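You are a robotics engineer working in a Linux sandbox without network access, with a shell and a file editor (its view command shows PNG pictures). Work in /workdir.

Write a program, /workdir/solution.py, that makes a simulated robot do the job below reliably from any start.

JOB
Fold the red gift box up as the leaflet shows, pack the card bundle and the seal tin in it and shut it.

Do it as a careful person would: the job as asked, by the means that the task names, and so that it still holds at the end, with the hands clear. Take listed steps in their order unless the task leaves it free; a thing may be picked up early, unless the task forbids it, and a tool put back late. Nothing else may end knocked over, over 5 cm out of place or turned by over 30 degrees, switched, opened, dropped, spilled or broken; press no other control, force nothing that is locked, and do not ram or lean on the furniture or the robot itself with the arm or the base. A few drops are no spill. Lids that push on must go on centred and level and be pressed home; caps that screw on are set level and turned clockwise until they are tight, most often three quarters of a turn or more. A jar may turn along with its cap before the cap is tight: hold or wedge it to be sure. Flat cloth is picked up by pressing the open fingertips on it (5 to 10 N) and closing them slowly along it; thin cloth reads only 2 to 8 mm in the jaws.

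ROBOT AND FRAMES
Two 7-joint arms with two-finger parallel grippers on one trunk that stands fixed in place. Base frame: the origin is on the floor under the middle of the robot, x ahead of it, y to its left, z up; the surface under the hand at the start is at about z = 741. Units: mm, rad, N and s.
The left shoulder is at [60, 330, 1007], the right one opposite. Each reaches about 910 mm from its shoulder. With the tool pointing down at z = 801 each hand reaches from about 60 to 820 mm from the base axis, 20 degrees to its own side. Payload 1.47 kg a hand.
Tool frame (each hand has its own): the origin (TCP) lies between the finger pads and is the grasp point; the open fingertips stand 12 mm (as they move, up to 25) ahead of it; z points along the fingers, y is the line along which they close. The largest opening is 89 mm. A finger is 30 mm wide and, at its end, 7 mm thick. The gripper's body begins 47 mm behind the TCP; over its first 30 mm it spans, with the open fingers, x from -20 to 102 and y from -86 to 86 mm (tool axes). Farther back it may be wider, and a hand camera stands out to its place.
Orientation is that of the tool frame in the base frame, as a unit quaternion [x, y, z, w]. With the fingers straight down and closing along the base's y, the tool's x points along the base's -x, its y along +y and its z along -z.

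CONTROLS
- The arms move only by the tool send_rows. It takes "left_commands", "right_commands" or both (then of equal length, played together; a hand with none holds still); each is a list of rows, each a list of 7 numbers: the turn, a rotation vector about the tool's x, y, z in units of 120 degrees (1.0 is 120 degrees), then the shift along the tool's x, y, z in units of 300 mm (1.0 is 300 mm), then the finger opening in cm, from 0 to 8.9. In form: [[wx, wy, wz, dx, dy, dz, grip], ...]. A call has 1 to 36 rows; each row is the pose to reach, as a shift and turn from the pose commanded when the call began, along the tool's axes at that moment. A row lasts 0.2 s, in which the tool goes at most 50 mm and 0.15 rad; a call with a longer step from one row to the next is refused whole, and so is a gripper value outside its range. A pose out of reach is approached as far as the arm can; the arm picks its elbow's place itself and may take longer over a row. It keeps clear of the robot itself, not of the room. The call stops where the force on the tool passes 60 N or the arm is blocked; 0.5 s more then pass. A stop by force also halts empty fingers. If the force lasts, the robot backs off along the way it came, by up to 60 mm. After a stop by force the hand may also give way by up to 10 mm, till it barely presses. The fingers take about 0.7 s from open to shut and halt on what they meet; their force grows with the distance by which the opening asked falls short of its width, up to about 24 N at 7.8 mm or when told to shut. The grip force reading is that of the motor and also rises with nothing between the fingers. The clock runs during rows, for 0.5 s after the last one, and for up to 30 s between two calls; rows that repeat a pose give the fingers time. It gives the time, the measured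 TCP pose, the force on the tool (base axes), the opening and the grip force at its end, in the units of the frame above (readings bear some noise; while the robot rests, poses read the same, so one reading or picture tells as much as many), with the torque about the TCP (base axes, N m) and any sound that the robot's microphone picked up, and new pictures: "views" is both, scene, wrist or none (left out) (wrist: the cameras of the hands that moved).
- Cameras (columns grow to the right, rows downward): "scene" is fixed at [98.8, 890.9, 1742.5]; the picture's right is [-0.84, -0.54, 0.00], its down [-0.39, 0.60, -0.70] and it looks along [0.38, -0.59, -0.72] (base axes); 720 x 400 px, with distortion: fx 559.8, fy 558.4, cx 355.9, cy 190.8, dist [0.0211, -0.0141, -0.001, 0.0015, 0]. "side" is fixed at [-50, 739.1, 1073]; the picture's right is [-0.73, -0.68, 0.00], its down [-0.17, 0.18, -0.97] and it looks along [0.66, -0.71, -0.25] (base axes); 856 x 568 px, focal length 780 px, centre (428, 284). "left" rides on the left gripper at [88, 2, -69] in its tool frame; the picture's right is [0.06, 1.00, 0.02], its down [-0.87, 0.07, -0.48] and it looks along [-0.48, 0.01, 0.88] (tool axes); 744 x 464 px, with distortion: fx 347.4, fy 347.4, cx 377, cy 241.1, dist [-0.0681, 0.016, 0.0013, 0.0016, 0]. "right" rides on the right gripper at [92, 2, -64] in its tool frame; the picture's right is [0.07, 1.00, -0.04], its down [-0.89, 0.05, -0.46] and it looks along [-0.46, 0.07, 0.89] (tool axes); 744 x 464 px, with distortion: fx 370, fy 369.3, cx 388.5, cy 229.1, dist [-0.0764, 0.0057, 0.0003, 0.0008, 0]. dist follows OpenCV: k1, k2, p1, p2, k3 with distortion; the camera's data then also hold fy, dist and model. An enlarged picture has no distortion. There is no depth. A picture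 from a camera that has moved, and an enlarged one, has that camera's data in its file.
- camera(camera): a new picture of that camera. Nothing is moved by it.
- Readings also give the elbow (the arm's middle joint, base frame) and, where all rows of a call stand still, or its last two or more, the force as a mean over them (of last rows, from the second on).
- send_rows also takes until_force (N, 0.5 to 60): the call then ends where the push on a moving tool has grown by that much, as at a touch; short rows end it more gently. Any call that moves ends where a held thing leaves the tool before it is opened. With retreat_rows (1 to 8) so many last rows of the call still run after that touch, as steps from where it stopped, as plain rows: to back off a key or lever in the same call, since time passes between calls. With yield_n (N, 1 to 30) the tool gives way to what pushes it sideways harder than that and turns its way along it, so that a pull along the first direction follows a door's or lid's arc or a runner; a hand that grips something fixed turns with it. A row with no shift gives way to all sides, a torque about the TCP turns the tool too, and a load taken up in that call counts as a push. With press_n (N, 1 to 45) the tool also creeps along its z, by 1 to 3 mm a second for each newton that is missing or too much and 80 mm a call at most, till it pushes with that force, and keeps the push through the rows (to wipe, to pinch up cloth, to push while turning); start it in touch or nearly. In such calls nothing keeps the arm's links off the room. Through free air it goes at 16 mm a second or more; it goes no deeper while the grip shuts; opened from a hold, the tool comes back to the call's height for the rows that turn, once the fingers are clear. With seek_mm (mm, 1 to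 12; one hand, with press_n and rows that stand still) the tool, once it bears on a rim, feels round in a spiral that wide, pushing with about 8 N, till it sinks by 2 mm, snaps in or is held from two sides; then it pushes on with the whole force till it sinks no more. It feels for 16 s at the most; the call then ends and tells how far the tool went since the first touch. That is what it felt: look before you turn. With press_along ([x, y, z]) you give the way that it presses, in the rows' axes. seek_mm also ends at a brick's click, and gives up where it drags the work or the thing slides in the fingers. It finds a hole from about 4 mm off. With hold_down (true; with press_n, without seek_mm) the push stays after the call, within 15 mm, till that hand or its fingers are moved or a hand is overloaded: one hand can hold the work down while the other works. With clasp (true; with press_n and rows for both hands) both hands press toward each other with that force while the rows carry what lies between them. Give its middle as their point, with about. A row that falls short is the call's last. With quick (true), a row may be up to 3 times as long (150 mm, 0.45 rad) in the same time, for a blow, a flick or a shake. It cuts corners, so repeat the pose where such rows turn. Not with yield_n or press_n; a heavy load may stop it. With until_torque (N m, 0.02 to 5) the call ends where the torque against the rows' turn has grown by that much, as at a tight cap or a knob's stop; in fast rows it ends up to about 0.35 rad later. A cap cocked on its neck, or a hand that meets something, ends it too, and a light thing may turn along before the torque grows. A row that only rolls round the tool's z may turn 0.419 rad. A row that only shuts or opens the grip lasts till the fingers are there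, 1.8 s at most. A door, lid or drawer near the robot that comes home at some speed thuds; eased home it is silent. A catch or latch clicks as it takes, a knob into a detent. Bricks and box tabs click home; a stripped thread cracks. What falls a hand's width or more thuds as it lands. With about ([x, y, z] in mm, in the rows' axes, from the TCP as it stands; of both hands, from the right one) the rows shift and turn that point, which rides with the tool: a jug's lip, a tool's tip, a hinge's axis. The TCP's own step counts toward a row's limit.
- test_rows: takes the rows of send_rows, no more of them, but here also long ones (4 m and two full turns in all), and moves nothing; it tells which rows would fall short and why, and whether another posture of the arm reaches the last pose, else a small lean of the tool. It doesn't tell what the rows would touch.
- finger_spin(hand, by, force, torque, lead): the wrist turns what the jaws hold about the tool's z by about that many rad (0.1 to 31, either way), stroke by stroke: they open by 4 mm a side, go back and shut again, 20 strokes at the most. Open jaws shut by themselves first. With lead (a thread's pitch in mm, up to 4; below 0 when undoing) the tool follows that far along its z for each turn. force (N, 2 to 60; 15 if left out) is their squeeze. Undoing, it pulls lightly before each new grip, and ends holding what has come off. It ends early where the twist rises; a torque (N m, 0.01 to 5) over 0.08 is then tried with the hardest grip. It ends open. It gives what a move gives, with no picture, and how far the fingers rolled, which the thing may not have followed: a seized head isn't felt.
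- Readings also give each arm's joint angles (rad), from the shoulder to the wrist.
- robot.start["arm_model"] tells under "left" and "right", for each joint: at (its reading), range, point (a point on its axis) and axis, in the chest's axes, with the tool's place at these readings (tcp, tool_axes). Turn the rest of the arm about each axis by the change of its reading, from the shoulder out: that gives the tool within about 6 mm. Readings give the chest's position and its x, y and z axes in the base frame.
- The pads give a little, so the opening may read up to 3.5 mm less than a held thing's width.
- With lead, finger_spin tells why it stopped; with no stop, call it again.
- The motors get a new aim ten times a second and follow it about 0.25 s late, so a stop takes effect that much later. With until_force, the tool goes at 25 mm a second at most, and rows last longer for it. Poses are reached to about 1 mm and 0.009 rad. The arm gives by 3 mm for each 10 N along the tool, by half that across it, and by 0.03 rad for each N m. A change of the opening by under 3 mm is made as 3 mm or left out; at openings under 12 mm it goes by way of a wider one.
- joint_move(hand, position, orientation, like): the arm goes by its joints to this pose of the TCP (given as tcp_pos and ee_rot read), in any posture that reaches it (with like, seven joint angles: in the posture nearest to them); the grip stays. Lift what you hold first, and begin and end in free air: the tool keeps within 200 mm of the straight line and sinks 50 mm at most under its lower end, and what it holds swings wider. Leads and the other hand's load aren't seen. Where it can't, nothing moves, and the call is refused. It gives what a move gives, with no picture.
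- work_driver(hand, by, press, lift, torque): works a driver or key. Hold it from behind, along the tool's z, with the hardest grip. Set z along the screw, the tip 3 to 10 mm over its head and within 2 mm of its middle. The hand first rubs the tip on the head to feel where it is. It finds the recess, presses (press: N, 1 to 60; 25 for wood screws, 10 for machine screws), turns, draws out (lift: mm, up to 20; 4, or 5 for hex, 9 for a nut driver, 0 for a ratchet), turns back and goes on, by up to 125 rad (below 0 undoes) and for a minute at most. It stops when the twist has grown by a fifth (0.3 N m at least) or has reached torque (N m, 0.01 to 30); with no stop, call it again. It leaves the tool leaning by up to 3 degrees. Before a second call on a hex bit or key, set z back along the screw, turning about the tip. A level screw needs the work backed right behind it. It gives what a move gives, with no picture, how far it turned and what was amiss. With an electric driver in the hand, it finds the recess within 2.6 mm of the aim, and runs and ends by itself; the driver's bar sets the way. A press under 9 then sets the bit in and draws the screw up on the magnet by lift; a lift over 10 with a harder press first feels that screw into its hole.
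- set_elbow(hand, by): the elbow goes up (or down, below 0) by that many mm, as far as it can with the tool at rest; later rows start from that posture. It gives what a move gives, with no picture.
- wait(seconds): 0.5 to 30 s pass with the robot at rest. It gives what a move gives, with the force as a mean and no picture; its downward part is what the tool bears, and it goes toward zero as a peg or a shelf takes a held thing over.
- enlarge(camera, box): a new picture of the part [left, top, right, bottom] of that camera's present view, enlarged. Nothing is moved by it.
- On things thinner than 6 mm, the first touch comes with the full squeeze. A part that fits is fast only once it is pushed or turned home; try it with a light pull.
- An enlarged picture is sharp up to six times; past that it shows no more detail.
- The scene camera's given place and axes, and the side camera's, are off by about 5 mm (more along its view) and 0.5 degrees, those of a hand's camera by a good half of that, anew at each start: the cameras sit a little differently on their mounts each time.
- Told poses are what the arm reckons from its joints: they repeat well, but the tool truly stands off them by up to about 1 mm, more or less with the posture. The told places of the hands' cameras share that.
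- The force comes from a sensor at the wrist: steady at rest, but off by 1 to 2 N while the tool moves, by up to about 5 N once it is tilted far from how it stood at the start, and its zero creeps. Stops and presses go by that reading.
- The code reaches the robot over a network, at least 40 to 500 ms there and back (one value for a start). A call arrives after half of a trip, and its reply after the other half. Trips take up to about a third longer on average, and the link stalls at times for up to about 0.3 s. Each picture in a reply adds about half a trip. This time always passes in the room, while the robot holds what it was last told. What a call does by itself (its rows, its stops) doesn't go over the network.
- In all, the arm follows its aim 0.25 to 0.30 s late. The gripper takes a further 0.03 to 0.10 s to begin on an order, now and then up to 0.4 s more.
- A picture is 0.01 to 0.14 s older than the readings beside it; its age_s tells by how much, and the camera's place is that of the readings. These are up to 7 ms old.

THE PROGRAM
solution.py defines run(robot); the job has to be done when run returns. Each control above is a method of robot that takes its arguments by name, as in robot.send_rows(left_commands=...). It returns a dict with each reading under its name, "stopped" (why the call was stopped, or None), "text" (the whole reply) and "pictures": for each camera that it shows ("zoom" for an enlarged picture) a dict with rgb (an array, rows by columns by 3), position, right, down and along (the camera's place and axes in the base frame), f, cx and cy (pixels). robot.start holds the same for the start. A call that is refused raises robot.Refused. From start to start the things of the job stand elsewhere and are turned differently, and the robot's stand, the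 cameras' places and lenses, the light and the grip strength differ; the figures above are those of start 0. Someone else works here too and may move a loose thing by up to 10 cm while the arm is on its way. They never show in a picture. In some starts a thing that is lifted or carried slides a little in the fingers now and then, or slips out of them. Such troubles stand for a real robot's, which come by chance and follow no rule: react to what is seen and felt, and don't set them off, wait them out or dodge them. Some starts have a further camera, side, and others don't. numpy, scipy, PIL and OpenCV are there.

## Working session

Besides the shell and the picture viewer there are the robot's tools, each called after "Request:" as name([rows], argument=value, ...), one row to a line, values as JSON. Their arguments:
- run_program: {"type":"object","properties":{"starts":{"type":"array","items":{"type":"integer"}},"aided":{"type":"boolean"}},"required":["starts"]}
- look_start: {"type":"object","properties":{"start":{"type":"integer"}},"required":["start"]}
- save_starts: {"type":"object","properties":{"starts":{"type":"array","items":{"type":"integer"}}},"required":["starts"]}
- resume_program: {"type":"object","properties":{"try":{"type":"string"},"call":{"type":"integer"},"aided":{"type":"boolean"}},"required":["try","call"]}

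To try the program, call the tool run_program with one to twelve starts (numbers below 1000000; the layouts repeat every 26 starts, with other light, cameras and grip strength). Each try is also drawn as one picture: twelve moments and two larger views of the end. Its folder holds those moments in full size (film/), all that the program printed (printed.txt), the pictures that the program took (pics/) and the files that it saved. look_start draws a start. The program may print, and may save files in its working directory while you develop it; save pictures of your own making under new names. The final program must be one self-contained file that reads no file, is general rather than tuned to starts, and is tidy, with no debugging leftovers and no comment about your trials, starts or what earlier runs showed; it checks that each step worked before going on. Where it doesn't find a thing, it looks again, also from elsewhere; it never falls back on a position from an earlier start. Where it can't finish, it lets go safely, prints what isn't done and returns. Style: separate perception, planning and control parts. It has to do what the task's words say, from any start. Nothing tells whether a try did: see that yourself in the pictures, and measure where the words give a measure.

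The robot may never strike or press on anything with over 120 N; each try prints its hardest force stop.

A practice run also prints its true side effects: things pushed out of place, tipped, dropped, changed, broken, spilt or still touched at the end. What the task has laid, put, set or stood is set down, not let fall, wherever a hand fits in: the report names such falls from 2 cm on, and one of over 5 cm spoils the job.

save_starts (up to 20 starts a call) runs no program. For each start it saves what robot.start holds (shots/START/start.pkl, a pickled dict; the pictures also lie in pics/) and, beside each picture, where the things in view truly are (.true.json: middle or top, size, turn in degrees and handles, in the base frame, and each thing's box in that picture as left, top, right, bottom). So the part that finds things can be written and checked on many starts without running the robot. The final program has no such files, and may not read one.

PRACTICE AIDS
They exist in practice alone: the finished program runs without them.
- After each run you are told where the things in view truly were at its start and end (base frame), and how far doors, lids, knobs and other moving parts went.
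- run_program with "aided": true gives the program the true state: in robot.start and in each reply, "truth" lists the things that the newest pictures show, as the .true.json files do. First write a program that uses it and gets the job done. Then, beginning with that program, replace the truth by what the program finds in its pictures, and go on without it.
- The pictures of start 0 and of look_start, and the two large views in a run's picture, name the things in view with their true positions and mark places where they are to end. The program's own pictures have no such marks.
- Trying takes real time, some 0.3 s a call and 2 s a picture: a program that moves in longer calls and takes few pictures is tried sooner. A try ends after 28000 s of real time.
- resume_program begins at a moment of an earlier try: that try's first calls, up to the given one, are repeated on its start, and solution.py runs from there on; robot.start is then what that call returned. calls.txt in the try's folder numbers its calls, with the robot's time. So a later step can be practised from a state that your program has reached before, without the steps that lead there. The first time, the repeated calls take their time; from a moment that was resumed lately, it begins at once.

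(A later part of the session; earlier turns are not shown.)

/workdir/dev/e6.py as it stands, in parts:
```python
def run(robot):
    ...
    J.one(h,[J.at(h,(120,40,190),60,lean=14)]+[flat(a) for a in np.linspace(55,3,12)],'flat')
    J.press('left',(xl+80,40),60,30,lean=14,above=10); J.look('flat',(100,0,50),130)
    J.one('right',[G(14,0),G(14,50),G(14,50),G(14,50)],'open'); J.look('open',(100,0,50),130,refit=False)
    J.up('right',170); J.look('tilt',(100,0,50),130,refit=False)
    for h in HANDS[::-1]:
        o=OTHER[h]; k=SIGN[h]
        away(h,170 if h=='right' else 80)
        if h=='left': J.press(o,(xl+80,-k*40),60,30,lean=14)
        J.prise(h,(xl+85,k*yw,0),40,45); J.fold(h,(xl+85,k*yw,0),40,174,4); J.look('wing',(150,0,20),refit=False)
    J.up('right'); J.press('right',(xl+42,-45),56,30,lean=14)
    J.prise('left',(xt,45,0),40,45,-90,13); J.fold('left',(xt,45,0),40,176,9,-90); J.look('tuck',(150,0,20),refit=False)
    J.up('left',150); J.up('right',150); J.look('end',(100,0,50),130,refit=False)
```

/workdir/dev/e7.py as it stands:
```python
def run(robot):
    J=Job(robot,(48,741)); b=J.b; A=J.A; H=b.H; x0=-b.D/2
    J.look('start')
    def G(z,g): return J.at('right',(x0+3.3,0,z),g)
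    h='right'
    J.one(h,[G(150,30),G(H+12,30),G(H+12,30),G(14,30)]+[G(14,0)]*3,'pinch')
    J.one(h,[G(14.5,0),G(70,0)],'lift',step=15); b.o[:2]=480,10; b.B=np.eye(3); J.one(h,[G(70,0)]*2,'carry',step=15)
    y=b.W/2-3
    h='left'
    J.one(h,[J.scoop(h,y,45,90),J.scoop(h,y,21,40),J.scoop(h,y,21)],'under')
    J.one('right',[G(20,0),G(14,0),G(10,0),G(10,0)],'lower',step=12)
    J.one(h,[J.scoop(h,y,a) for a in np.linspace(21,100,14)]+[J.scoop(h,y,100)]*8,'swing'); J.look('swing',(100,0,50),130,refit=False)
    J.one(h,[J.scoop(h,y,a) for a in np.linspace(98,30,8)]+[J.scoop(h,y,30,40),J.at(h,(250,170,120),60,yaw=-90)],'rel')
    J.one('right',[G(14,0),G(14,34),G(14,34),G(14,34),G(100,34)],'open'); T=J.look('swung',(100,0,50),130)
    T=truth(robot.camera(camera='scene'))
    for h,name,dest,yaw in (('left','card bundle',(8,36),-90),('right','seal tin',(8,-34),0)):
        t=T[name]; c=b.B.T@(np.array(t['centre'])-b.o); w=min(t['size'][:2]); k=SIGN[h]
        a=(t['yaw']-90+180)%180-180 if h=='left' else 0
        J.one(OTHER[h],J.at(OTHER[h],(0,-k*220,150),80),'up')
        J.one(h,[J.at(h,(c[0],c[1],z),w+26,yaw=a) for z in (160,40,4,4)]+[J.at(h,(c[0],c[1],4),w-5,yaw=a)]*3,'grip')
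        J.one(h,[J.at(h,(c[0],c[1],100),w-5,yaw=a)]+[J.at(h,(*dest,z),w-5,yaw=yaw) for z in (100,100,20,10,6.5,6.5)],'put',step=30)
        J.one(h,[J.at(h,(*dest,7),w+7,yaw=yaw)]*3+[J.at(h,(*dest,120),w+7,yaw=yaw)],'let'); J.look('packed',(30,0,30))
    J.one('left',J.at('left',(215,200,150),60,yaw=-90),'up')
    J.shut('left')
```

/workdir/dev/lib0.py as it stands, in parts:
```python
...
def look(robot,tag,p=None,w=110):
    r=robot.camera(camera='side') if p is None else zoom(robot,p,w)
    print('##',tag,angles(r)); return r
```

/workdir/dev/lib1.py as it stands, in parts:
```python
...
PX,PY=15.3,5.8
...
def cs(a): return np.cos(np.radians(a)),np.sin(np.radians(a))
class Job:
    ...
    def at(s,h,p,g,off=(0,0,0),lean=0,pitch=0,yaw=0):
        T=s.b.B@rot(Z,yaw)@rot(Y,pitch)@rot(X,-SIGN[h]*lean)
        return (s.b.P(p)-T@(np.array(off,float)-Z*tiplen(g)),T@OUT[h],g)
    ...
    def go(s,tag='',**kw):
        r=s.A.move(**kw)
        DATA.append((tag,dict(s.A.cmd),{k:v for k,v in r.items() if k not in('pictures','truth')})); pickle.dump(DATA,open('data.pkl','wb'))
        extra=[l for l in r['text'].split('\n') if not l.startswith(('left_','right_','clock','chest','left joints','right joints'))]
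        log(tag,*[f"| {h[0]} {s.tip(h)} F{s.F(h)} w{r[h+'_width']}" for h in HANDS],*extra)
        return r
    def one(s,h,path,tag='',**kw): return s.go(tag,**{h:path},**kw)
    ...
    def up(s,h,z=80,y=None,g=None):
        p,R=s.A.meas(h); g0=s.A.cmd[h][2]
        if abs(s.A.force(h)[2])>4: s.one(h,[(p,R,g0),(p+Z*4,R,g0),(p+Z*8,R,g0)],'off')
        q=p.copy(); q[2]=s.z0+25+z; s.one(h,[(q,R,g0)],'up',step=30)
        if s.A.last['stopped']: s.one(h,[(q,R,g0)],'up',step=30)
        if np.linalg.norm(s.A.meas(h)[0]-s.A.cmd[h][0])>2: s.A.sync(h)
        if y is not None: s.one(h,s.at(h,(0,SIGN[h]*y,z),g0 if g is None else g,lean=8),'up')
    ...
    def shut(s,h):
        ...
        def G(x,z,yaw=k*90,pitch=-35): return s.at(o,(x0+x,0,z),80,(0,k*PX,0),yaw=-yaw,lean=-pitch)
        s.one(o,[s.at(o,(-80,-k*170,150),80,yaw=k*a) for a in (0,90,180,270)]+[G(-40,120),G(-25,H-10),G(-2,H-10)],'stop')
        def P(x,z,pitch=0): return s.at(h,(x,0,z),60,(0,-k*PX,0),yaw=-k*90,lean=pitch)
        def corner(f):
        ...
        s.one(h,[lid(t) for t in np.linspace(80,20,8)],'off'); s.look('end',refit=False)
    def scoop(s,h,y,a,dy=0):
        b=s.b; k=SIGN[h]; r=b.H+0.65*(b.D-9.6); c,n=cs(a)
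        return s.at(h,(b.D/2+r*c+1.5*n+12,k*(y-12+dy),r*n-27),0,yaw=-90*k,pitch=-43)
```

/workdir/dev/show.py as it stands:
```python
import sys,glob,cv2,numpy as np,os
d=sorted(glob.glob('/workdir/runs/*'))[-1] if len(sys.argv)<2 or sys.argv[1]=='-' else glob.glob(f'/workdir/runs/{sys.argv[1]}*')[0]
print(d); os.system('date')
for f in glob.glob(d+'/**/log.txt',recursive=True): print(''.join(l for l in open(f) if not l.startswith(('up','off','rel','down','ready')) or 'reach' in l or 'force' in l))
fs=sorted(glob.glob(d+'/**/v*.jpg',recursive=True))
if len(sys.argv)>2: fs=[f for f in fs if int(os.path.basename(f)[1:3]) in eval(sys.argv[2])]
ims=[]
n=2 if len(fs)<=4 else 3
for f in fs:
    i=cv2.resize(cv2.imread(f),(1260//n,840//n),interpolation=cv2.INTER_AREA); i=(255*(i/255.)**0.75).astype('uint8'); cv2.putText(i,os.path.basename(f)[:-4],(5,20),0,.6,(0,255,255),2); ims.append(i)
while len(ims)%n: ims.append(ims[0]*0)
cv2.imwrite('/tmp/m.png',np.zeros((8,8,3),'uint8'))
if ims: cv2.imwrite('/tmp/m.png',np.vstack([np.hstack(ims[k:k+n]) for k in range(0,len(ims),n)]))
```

```bash
cd /workdir; python dev/show.py - "range(6,14)" | tail -n +22
```

```text
behind | l [227.1  33.9 150.4] F[-0.4  0.4 -0.2] w59.5 | r [-84.9   0.   29.2] F[0.  0.1 0. ] w80.0 left hand out of reach, approached as far as the arm can: row 6 (row 6: the arm is stretched; short by 34.0 mm and 0.0 rad)
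raise | l [228.6  11.9 106.6] F[ 0.2  0.2 -0.3] w59.5 | r [-84.9  -0.2  29.3] F[-0.2 -0.2  0. ] w80.0 left hand out of reach, approached as far as the arm can: row 2 (row 2: the arm is stretched; short by 25.0 mm and 0.0 rad)
## 6 raise t 430.3 [480, 11] -90 0 llw=101 ls=89
lid55 | l [ -7.1  -1.2 115.3] F[ 0.4 -0.1  0.9] w59.5 | r [-84.6  -0.2  29.5] F[-0.3  0.   0.1] w80.0
## 7 lid55 t 433.6 [480, 11] -90 0 bw=90 l=55
lid72 | l [-21.9  -0.4  85. ] F[0.2 0.6 1.2] w59.5 | r [-85.    0.   29.3] F[-0.5  0.   0.3] w80.0
## 8 lid72 t 436.1 [479, 11] -90 0 l=72
lid82 | l [-26.9  -0.8  65.9] F[0.1 0.4 0.6] w59.5 | r [-85.   -0.1  29.3] F[-0.2  0.   0.2] w80.0
## 9 lid82 t 438.3 [479, 11] -90 0 l=82
lid90 | l [-28.1  -0.4  51.1] F[-0.6  0.6  1.5] w59.5 | r [-85.   -0.1  29.3] F[-0.6 -0.2  0. ] w80.0
## 10 lid90 t 440.6 [479, 11] -90 0 l=90
home | l [-27.9  -1.1  46.4] F[-0.8  1.4  5.7] w60.5 | r [-85.   -0.1  29.3] F[-0.1 -0.1  0.2] w80.0
## 11 home t 442.6 [479, 11] -90 0 ls=90 l=93 rs=90
## 12 off t 450.6 [479, 11] -90 0 bw=87 l=85
## 13 end t 453.2 [479, 11] -90 0 bw=61 l=58
```

View /tmp/m.png

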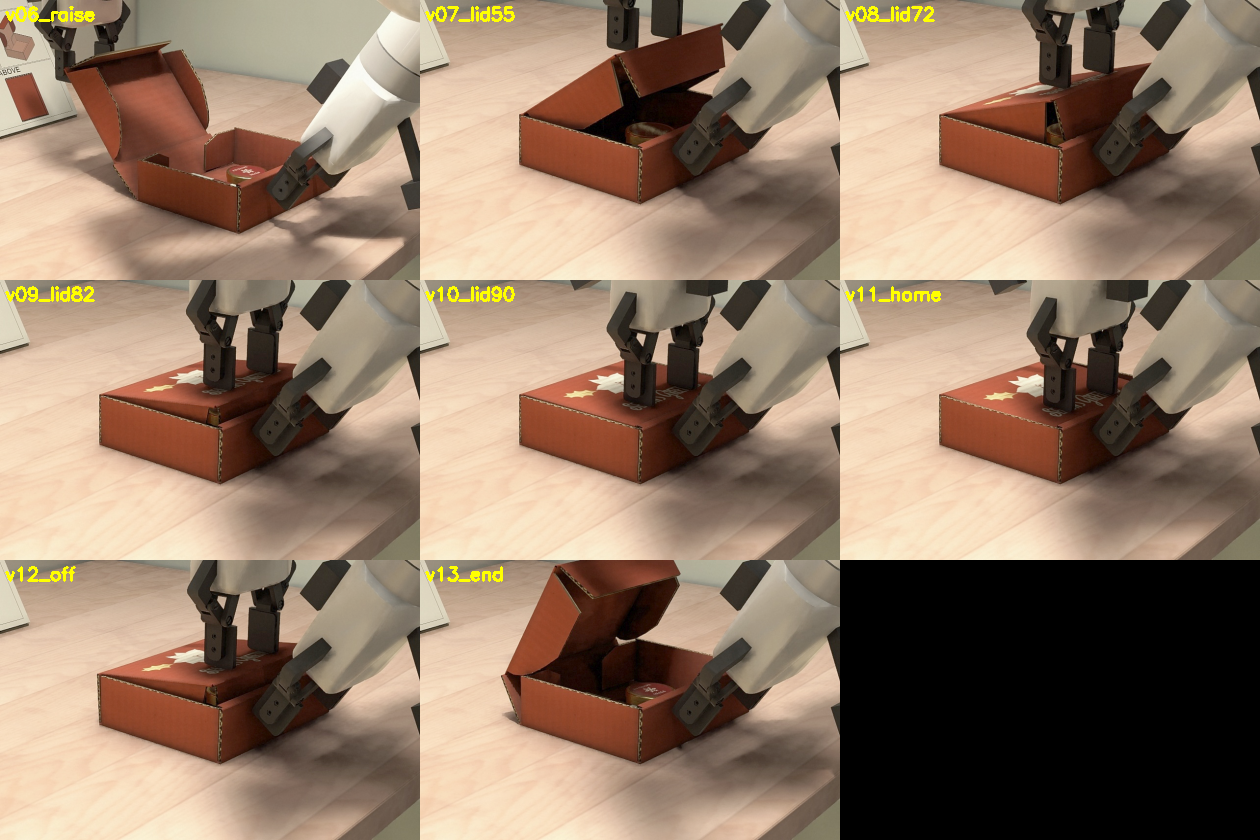

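```bash
cd /workdir/dev; python - <<'E'
s=open('lib1.py').read()
a=s.index("        def P(x,z,pitch=0)"); b=s.index("    def scoop(")
s=s[:a]+'''        g=min(80,L-45); r=g+2*PY+5
        def P(x,z,g=0,pitch=0): return s.at(h,(x,0,z),g,(-g/2-PY,0,0),pitch=pitch)
        def corner(f):
            t=f+9
            return P(b.D/2+H*cs(f)[0]+L*cs(t)[0]+8,1.5+H*cs(f)[1]+L*cs(t)[1]-(L-r))
        def lid(t,g=0,pitch=0,dz=0): c,n=cs(t); return P(b.D/2-r*n+1.5*c-1.5+max(0,7.4*c-8*n),1.5+H+r*c+1.5*n+dz,g,pitch)
        x=b.D/2+(H+L)*.76
        s.one(h,[P(x,160),P(x,85)],'behind')
        s.one(h,[corner(f) for f in np.linspace(38,80,10)]+[lid(t) for t in np.linspace(8,66,10)]+[lid(66)],'raise'); s.look('raise',(30,0,70),130,refit=False)
        s.one(h,[lid(66,g*u,24*u) for u in np.linspace(.1,1,10)]+[lid(66,g,24)],'spread')
        def hold(t,d): c,n=cs(t); return s.at(h,(b.D/2-5*n-1.5-.35*d,0,1.5+H+5*c+1.5*n-d),g,(g/2+PY,0,0),pitch=91-t)
        s.one(h,[hold(66,6)]*2,'hold'); s.look('hold',refit=False)
        def T(t,a): return G(b.D-L*cs(t)[1]-23*cs(t+a)[1]+1.5*cs(t+a)[0],1.5+H+L*cs(t)[0]+23*cs(t+a)[0]+1.5*cs(t+a)[1],pitch=-30)
        s.one(o,[G(-40,H-10),G(-40,H+60),T(66,25)]+[T(66,a) for a in np.linspace(35,112,9)]+[T(66,112)],'tuck'); s.look('tuck',refit=False)
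        s.go('in',**{h:[hold(t,6) for t in (68,70,72,74,74)],o:[T(t,178-t) for t in (68,70,72,74,74)]}); s.look('in',refit=False)
        s.one(o,[G(-25,H+18),G(-25,H-10),G(-2,H-10)],'back'); s.look('back',refit=False)
        s.one(h,[hold(t,6) for t in np.linspace(76,92,8)]+[hold(92,6)],'home'); s.look('home',refit=False)
        s.A.last=s.robot.wait(seconds=5)
        s.one(h,[hold(92,d) for d in (3,0,-3,-6,-10,-15,-40,-40)],'off'); s.look('off',refit=False)
        s.up(h,120); s.A.last=s.robot.wait(seconds=10); s.look('end',refit=False)
'''+s[b:]
open('lib1.py','w').write(s)
a=open('e6.py').read().replace("40,174,4)","40,155,4)").replace("40,176,9,-90)","40,96,.5,-90)")
b=open('e7.py').read().replace("480,10","440,20").replace("J.at('left',(215,200,150),60,yaw=-90)","J.at('left',(215,200,160),0)")
open('e8.py','w').write(a+b[b.index("    J.look('start')"):])
E
cat lib0.py lib1.py e8.py > ../solution.py
```

```text
(no output)
```

Request:
resume_program(try="019_start0", call=95, aided=true)

```text
start 0: the program ran to its end; ended at 454 s after 114 calls; force stops 0; side effects: none; picture: runs/028_start0/film.png
truly, at the start (base frame, mm): red gift box middle [456.0, 4.0, 743.0], turned -108.0 degrees; card bundle middle [396.0, 317.0, 749.0], turned -128.0 degrees; red gift box inside top [458.0, 4.0, 744.0], turned -108.0 degrees; seal tin middle [467.0, -189.0, 749.0], turned -96.0 degrees; red gift box right side middle [422.0, -102.0, 743.0], turned to 0.0 degrees (shut 90.0, open 0.0); red gift box right back ear middle [511.0, -131.0, 743.0], turned to 0.0 degrees (shut 90.0, open 0.0); red gift box right front ear middle [329.0, -72.0, 743.0], turned to -0.0 degrees (shut 90.0, open 0.0); red gift box right lid wing middle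 [602.0, -149.0, 743.0], turned to 0.0 degrees (shut 90.0, open 0.0); red gift box left front ear middle [397.0, 141.0, 743.0], turned to -0.0 degrees (shut 90.0, open 0.0); red gift box back wall middle [546.0, -25.0, 743.0], turned to -0.0 degrees (shut 90.0, open 0.0); red gift box left side middle [491.0, 111.0, 743.0], turned to 0.0 degrees (shut 90.0, open 0.0); red gift box front wall middle [367.0, 33.0, 743.0], turned to -0.0 degrees (shut 90.0, open 0.0); red gift box wall top middle [341.0, 42.0, 743.0], turned to -0.0 degrees (shut 90.0, open 0.0); red gift box lid middle [630.0, -52.0, 743.0], turned to 0.0 degrees (shut 90.0, open 0.0); red gift box left back ear middle [580.0, 82.0, 743.0], turned to 0.0 degrees (shut 90.0, open 0.0); red gift box inner wall middle [315.0, 50.0, 743.0], turned to 0.0 degrees (shut 90.0, open 0.0)
truly, at the end (base frame, mm): red gift box middle [439.0, 19.0, 743.0], turned -90.0 degrees; card bundle middle [445.0, 57.0, 752.0], turned -180.0 degrees; red gift box inside top [441.0, 19.0, 744.0], turned -90.0 degrees; seal tin middle [444.0, -15.0, 752.0], turned -97.0 degrees; red gift box wall top middle [372.0, 19.0, 791.0], turned to 84.9 degrees (shut 90.0, open 0.0); red gift box front wall middle [369.0, 19.0, 767.0], turned to 89.4 degrees (shut 90.0, open 0.0); red gift box inner wall middle [376.0, 19.0, 767.0], turned to 94.2 degrees (shut 90.0, open 0.0); red gift box lid flap middle [380.0, 19.0, 766.0], turned to 84.8 degrees (shut 90.0, open 0.0); red gift box left front ear middle [372.0, 76.0, 767.0], turned to 89.6 degrees (shut 90.0, open 0.0); red gift box lid middle [446.0, 19.0, 788.0], turned to 94.8 degrees (shut 90.0, open 0.0); red gift box back wall middle [510.0, 19.0, 767.0], turned to 87.5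 degrees (shut 90.0, open 0.0); red gift box left side middle [439.0, 107.0, 767.0], turned to 89.6 degrees (shut 90.0, open 0.0); red gift box left lid wing middle [444.0, 103.0, 770.0], turned to 89.3 degrees (shut 90.0, open 0.0); red gift box right side middle [439.0, -69.0, 767.0], turned to 89.6 degrees (shut 90.0, open 0.0); red gift box right lid wing middle [444.0, -65.0, 770.0], turned to 89.3 degrees (shut 90.0, open 0.0); red gift box left back ear middle [506.0, 81.0, 767.0], turned to 89.5 degrees (shut 90.0, open 0.0)
truly, parts that move: red gift box right side turns from 90 (shut) to 0 (open) degrees: 0 at the start, 0 to 89.6 on the way, 89.6 at the end; red gift box right back ear turns from 90 (shut) to 0 (open) degrees: 0 at the start, 0 to 90.1 on the way, 89.5 at the end; red gift box right front ear turns from 90 (shut) to 0 (open) degrees: -0 at the start, -0 to 90.3 on the way, 89.6 at the end; red gift box right lid wing turns from 90 (shut) to 0 (open) degrees: 0 at the start, 0 to 154.8 on the way, 89.3 at the end; red gift box left front ear turns from 90 (shut) to 0 (open) degrees: -0 at the start, -0 to 90.4 on the way, 89.6 at the end; red gift box back wall turns from 90 (shut) to 0 (open) degrees: -0 at the start, -0.8 to 90.6 on the way, 87.5 at the end; red gift box left side turns from 90 (shut) to 0 (open) degrees: 0 at the start, 0 to 89.6 on the way, 89.6 at the end; red gift box front wall turns from 90 (shut) to 0 (open) degrees: -0 at the start, -0 to 90.5 on the way, 89.4 at the end
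```

```bash
cd /workdir; python dev/show.py - "range(22,31)" > /tmp/o.txt; grep -E '^(##|lift)' /tmp/o.txt | sed -n '10,24p'; sed -n '/^stop/,$p' /tmp/o.txt
```

```text
lift | l [198.3  40.8   6.8] F[-3.3 -0.4 24.3] w62.5 | r [ 202.1 -122.9   29.2] F[ 0.  -0.2  0.1] w0.0
lift | l [198.4  40.9   6.8] F[-3.2 -0.5 24.3] w62.5 | r [ 202.5 -126.8   27.8] F[-0.6 -4.7 -0.7] w0.0
## 10 over t 291.4 [401, 29, 748] -90 ls=89 rlw=155 rs=89
## 11 wing t 294.6 [401, 29, 748] -90 rlw=90
lift | l [202.4 126.1  28.4] F[-0.1  4.9 -1.6] w0.0 | r [197.8 -40.1   6.2] F[-3.8 -1.1 23.9] w62.5
## 12 over t 319.4 [401, 29, 751] -90 6 bw=6 llw=155 rfe=90
## 13 wing t 322.0 [401, 29, 751] -90 llw=90
lift | l [290.5  48.7  26.5] F[7.1 1.7 0.7] w0.0 | r [158.3 -44.7   5.7] F[-4.5 -1.3 24.2] w58.8
## 14 over t 343.9 [399, 27, 752] -89 7 bw=7 lf=90
## 15 tuck t 346.4 [399, 27, 752] -89 lf=48
## 16 end t 350.9 [398, 27] -89 0 bw=8 lf=47 wt=85
## 17 start t 350.9 [398, 27] -89 0
lift | l [319.4  43.4 150.7] F[-0.1  0.3 -0.2] w0.0 | r [-67.7  -0.4  70.6] F[-0.  -0.1 -0.3] w9.5
## 18 swing t 370.3 [439, 21, 744] -89 1 bw=91 fw=90 iw=96 lbe=90 lfe=90 l=23
## 19 swung t 376.6 [439, 20] -90 0 bw=41 fw=89 iw=94 lbe=85 rbe=86
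stop | l [214.5 201.9 159.8] F[ 0.   0.5 -0.3] w0.0 | r [-85.2  -1.1  29.8] F[-0.4 -0.1  0.1] w80.0
behind | l [216.8   1.6  93. ] F[ 9.  -0.6  7.5] w0.0 | r [-88.4  -0.3  30.1] F[-5.  -0.2  1.3] w80.8
raise | l [-13.8   1.1  90.3] F[0.9 0.3 0.6] w0.0 | r [-85.6  -0.8  30.4] F[-1.  -0.3 -0.2] w80.5
## 22 raise t 421.8 [437, 20] -90 0 bw=90 llw=90 l=65 lf=48
spread | l [22.8  1.3 71.9] F[ 1.4 -0.4  2.6] w79.5 | r [-85.2  -0.8  30.2] F[-0.4 -0.2  0.5] w80.0
hold | l [24.1  1.2 69.7] F[4.1 0.2 6.5] w81.2 | r [-85.8  -0.8  30.3] F[-1.   0.1  0.2] w80.5
## 23 hold t 425.9 [437, 20] -90 0 bw=91 lbe=90 l=66 rbe=90
tuck | l [22.6  1.  69.1] F[0.7 0.  3.1] w80.0 | r [-124.1   -0.7   84. ] F[-0.2  0.   0.1] w80.0 stopped in row 3 (left hand): the held thing left the tool; the commanded pose is now the measured one
## 24 tuck t 427.6 [435, 20] -90 0 bw=90 ls=89
in | l [22.3  0.5 65.3] F[ 2.6 -0.5  5.2] w80.5 | r [-71.7   0.   54.1] F[-3.6  0.3 -0.5] w80.5
## 25 in t 429.7 [436, 19] -90 0 bw=86 lbe=89 lfe=90 l=78 lf=97 rbe=89
back | l [22.   0.7 65.1] F[2.6 0.6 5.2] w80.5 | r [-86.3   0.5  29.7] F[-6.1 -1.2  3.3] w80.8
## 26 back t 431.1 [436, 20] -90 0 fw=90 lf=93
home | l [19.1  0.4 49.4] F[0.7 1.  5. ] w80.0 | r [-85.    0.3  29.1] F[-2.4  0.2  0.2] w80.0
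## 27 home t 433.9 [437, 19] -90 0 bw=88 lbe=90 llw=89 l=95 lf=85 rbe=90 rlw=89
## 28 off t 442.0 [439, 19] -90 0 fw=89
## 29 end t 453.9 [439, 19] -90 0 ls=90 rs=90
```

View /tmp/m.png

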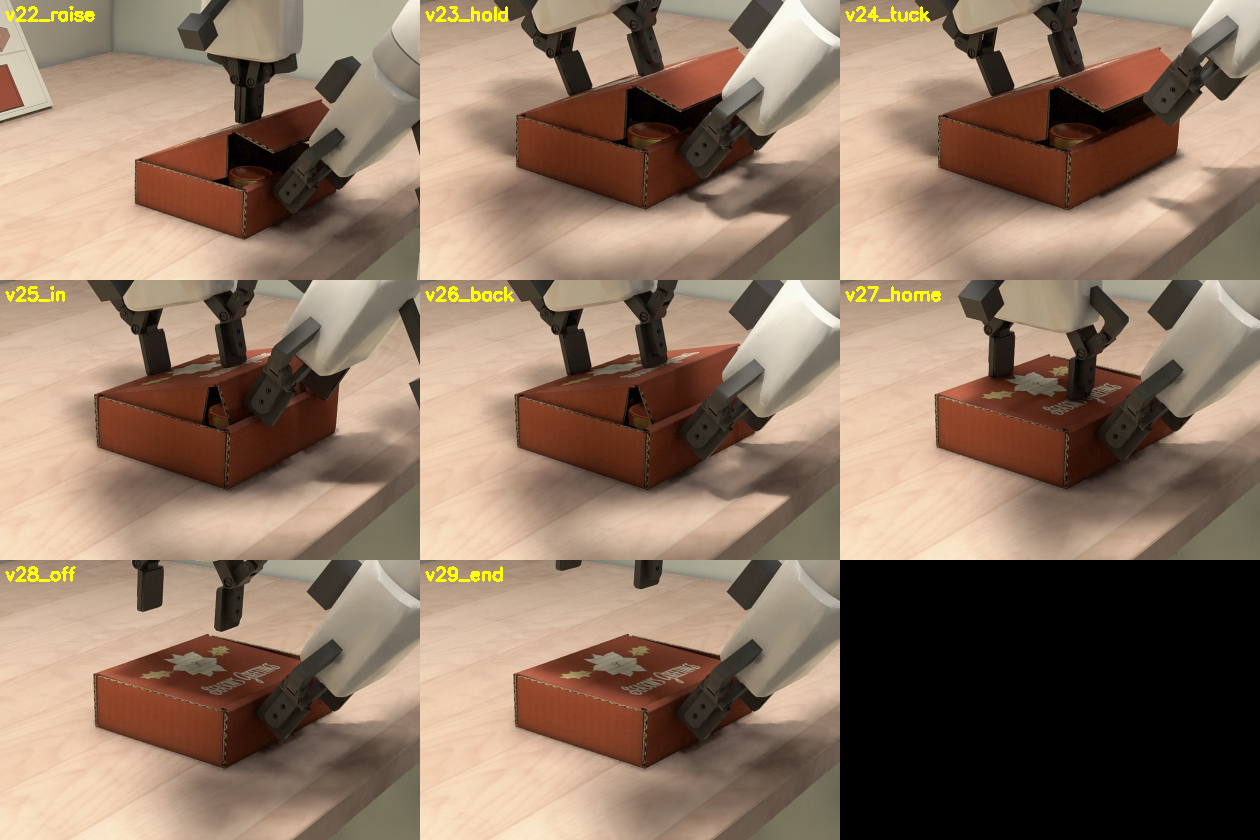

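```bash
cd /workdir; ls; ls dev; wc -l dev/*.py; cat dev/lib0.py
```

```text
dev
pics
runs
shots
solution.py
start0
e1.py
e2.py
e3.py
e4.py
e5.py
e6.py
e7.py
e8.py
lib0.py
lib1.py
show.py
vis.py
   15 dev/e1.py
   36 dev/e2.py
   23 dev/e3.py
   25 dev/e4.py
    9 dev/e5.py
   34 dev/e6.py
   24 dev/e7.py
   56 dev/e8.py
   78 dev/lib0.py
  196 dev/lib1.py
   13 dev/show.py
   16 dev/vis.py
  525 total
import numpy as np, cv2
from scipy.spatial.transform import Rotation as Rot
np.set_printoptions(precision=1,suppress=True,linewidth=200)
HANDS=('left','right')
DOWN=np.diag([-1.,1.,-1.])
def rot(axis,deg):
    a=np.asarray(axis,float); return Rot.from_rotvec(a/np.linalg.norm(a)*np.radians(deg)).as_matrix()
X,Y,Z=np.eye(3)
class Arms:
    def __init__(s,robot):
        s.robot=robot; s.last=robot.start; s.cmd={}
        for h in HANDS: s.sync(h); 
    def meas(s,h):
        return np.array(s.last[h+'_tcp_pos'],float),Rot.from_quat(s.last[h+'_ee_rot']).as_matrix()
    def sync(s,h):
        g=s.cmd[h][2] if h in s.cmd else min(89,max(0,s.last[h+'_width']))
        s.cmd[h]=(*s.meas(h),g)
    def force(s,h): return np.array(s.last[h+'_contact_force'],float)
    def move(s,step=40,turn=0.14,views=None,**kw):
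        paths={h:kw.pop(h) for h in HANDS if h in kw}
        paths={h:(p if isinstance(p,list) else [p]) for h,p in paths.items() if p is not None}
        n=max(len(p) for p in paths.values())
        cur=dict(s.cmd); dense={h:[] for h in paths}
        for i in range(n):
            tg={}
            for h,p in paths.items():
                w=p[min(i,len(p)-1)]
                tg[h]=tuple(c if v is None else v for v,c in zip(w,cur[h]))
            k=1
            for h in paths:
                k=max(k,int(np.ceil(np.linalg.norm(np.array(tg[h][0])-cur[h][0])/step-1e-6)),int(np.ceil(Rot.from_matrix(cur[h][1].T@tg[h][1]).magnitude()/turn-1e-6)))
            for h in paths:
                rv=Rot.from_matrix(cur[h][1].T@tg[h][1]).as_rotvec()
                for j in range(1,k+1):
                    t=j/k
                    dense[h].append((cur[h][0]*(1-t)+t*np.array(tg[h][0],float),cur[h][1]@Rot.from_rotvec(rv*t).as_matrix(),tg[h][2]))
                cur[h]=dense[h][-1]
        N=len(next(iter(dense.values())))
        for a in range(0,N,36):
            args={}
            for h in paths:
                p0,R0,_=s.cmd[h]
                args[h+'_commands']=[[*(Rot.from_matrix(R0.T@R).as_rotvec()/np.radians(120)).tolist(),*(R0.T@(p-p0)/300).tolist(),float(g)/10] for p,R,g in dense[h][a:a+36]]
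            if views and a+36>=N: args['views']=views
            s.last=s.robot.send_rows(**args,**kw)
            for h in paths: s.cmd[h]=dense[h][min(a+36,N)-1]
            if s.last['stopped'] or 'out of reach' in s.last['text']:
                for h in paths: s.sync(h)
                break
        return s.last
    def show(s,tag=''):
        print(tag,'t',s.last['clock'],*[f"| {h[0]} p{s.meas(h)[0]} e{s.meas(h)[0]-s.cmd[h][0]} r{np.degrees(Rot.from_matrix(s.meas(h)[1].T@s.cmd[h][1]).magnitude()):.1f} F{s.force(h)} w{s.last[h+'_width']}" for h in HANDS])
def truth(r):
    return {t['name'].replace('red gift box ',''):t for t in r.get('truth',[])}
def angles(r):
    T=truth(r)
    b=T.get('red gift box',{})
    return f"box {b.get('centre')} {b.get('yaw')} {b.get('tilt')} "+' '.join(f"{''.join(w[0] for w in n.split())}={round(t['now'])}" for n,t in sorted(T.items()) if 'now' in t)
def zoom(robot,p,w=70,camera='side'):
    cam=robot.start['pictures'][camera] if camera in robot.start['pictures'] else CAMS[camera]
    d=p-cam['position']; u=cam['cx']+cam['f']*(d@cam['right'])/(d@cam['along']); v=cam['cy']+cam['f']*(d@cam['down'])/(d@cam['along'])
    H,W=cam['rgb'].shape[:2]; k=W/H
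    u=np.clip(u,k*w+1,W-k*w-1); v=np.clip(v,w+1,H-w-1)
    return robot.enlarge(camera=camera,box=[int(u-k*w),int(v-w),int(u+k*w),int(v+w)])
def tiplen(g):
    return 12.3+np.sqrt(55**2-(35.465-(89-g)/2)**2)-42.039
class Box:
    def __init__(s,r):
        T=truth(r); b=T['red gift box']; s.W,s.D=b['size'][:2]
        s.o=np.array([*b['centre'][:2],b['foot_top_z'][0]]); s.B=rot(Z,b['yaw']+90)
        if 'wall top' in T and 'front wall' in T: s.H=np.linalg.norm(np.array(T['wall top']['pivot'])-T['front wall']['pivot'])
    def P(s,*p): return s.o+s.B@np.array(p if len(p)==3 else p[0],float)
    def pose(s,p,R,g,off=(0,0,0)):
        R=s.B@R
        return (s.P(p)-R@(np.array(off)+[0,0,tiplen(g)]),R,g)
def look(robot,tag,p=None,w=110):
    r=robot.camera(camera='side') if p is None else zoom(robot,p,w)
    print('##',tag,angles(r)); return r
```

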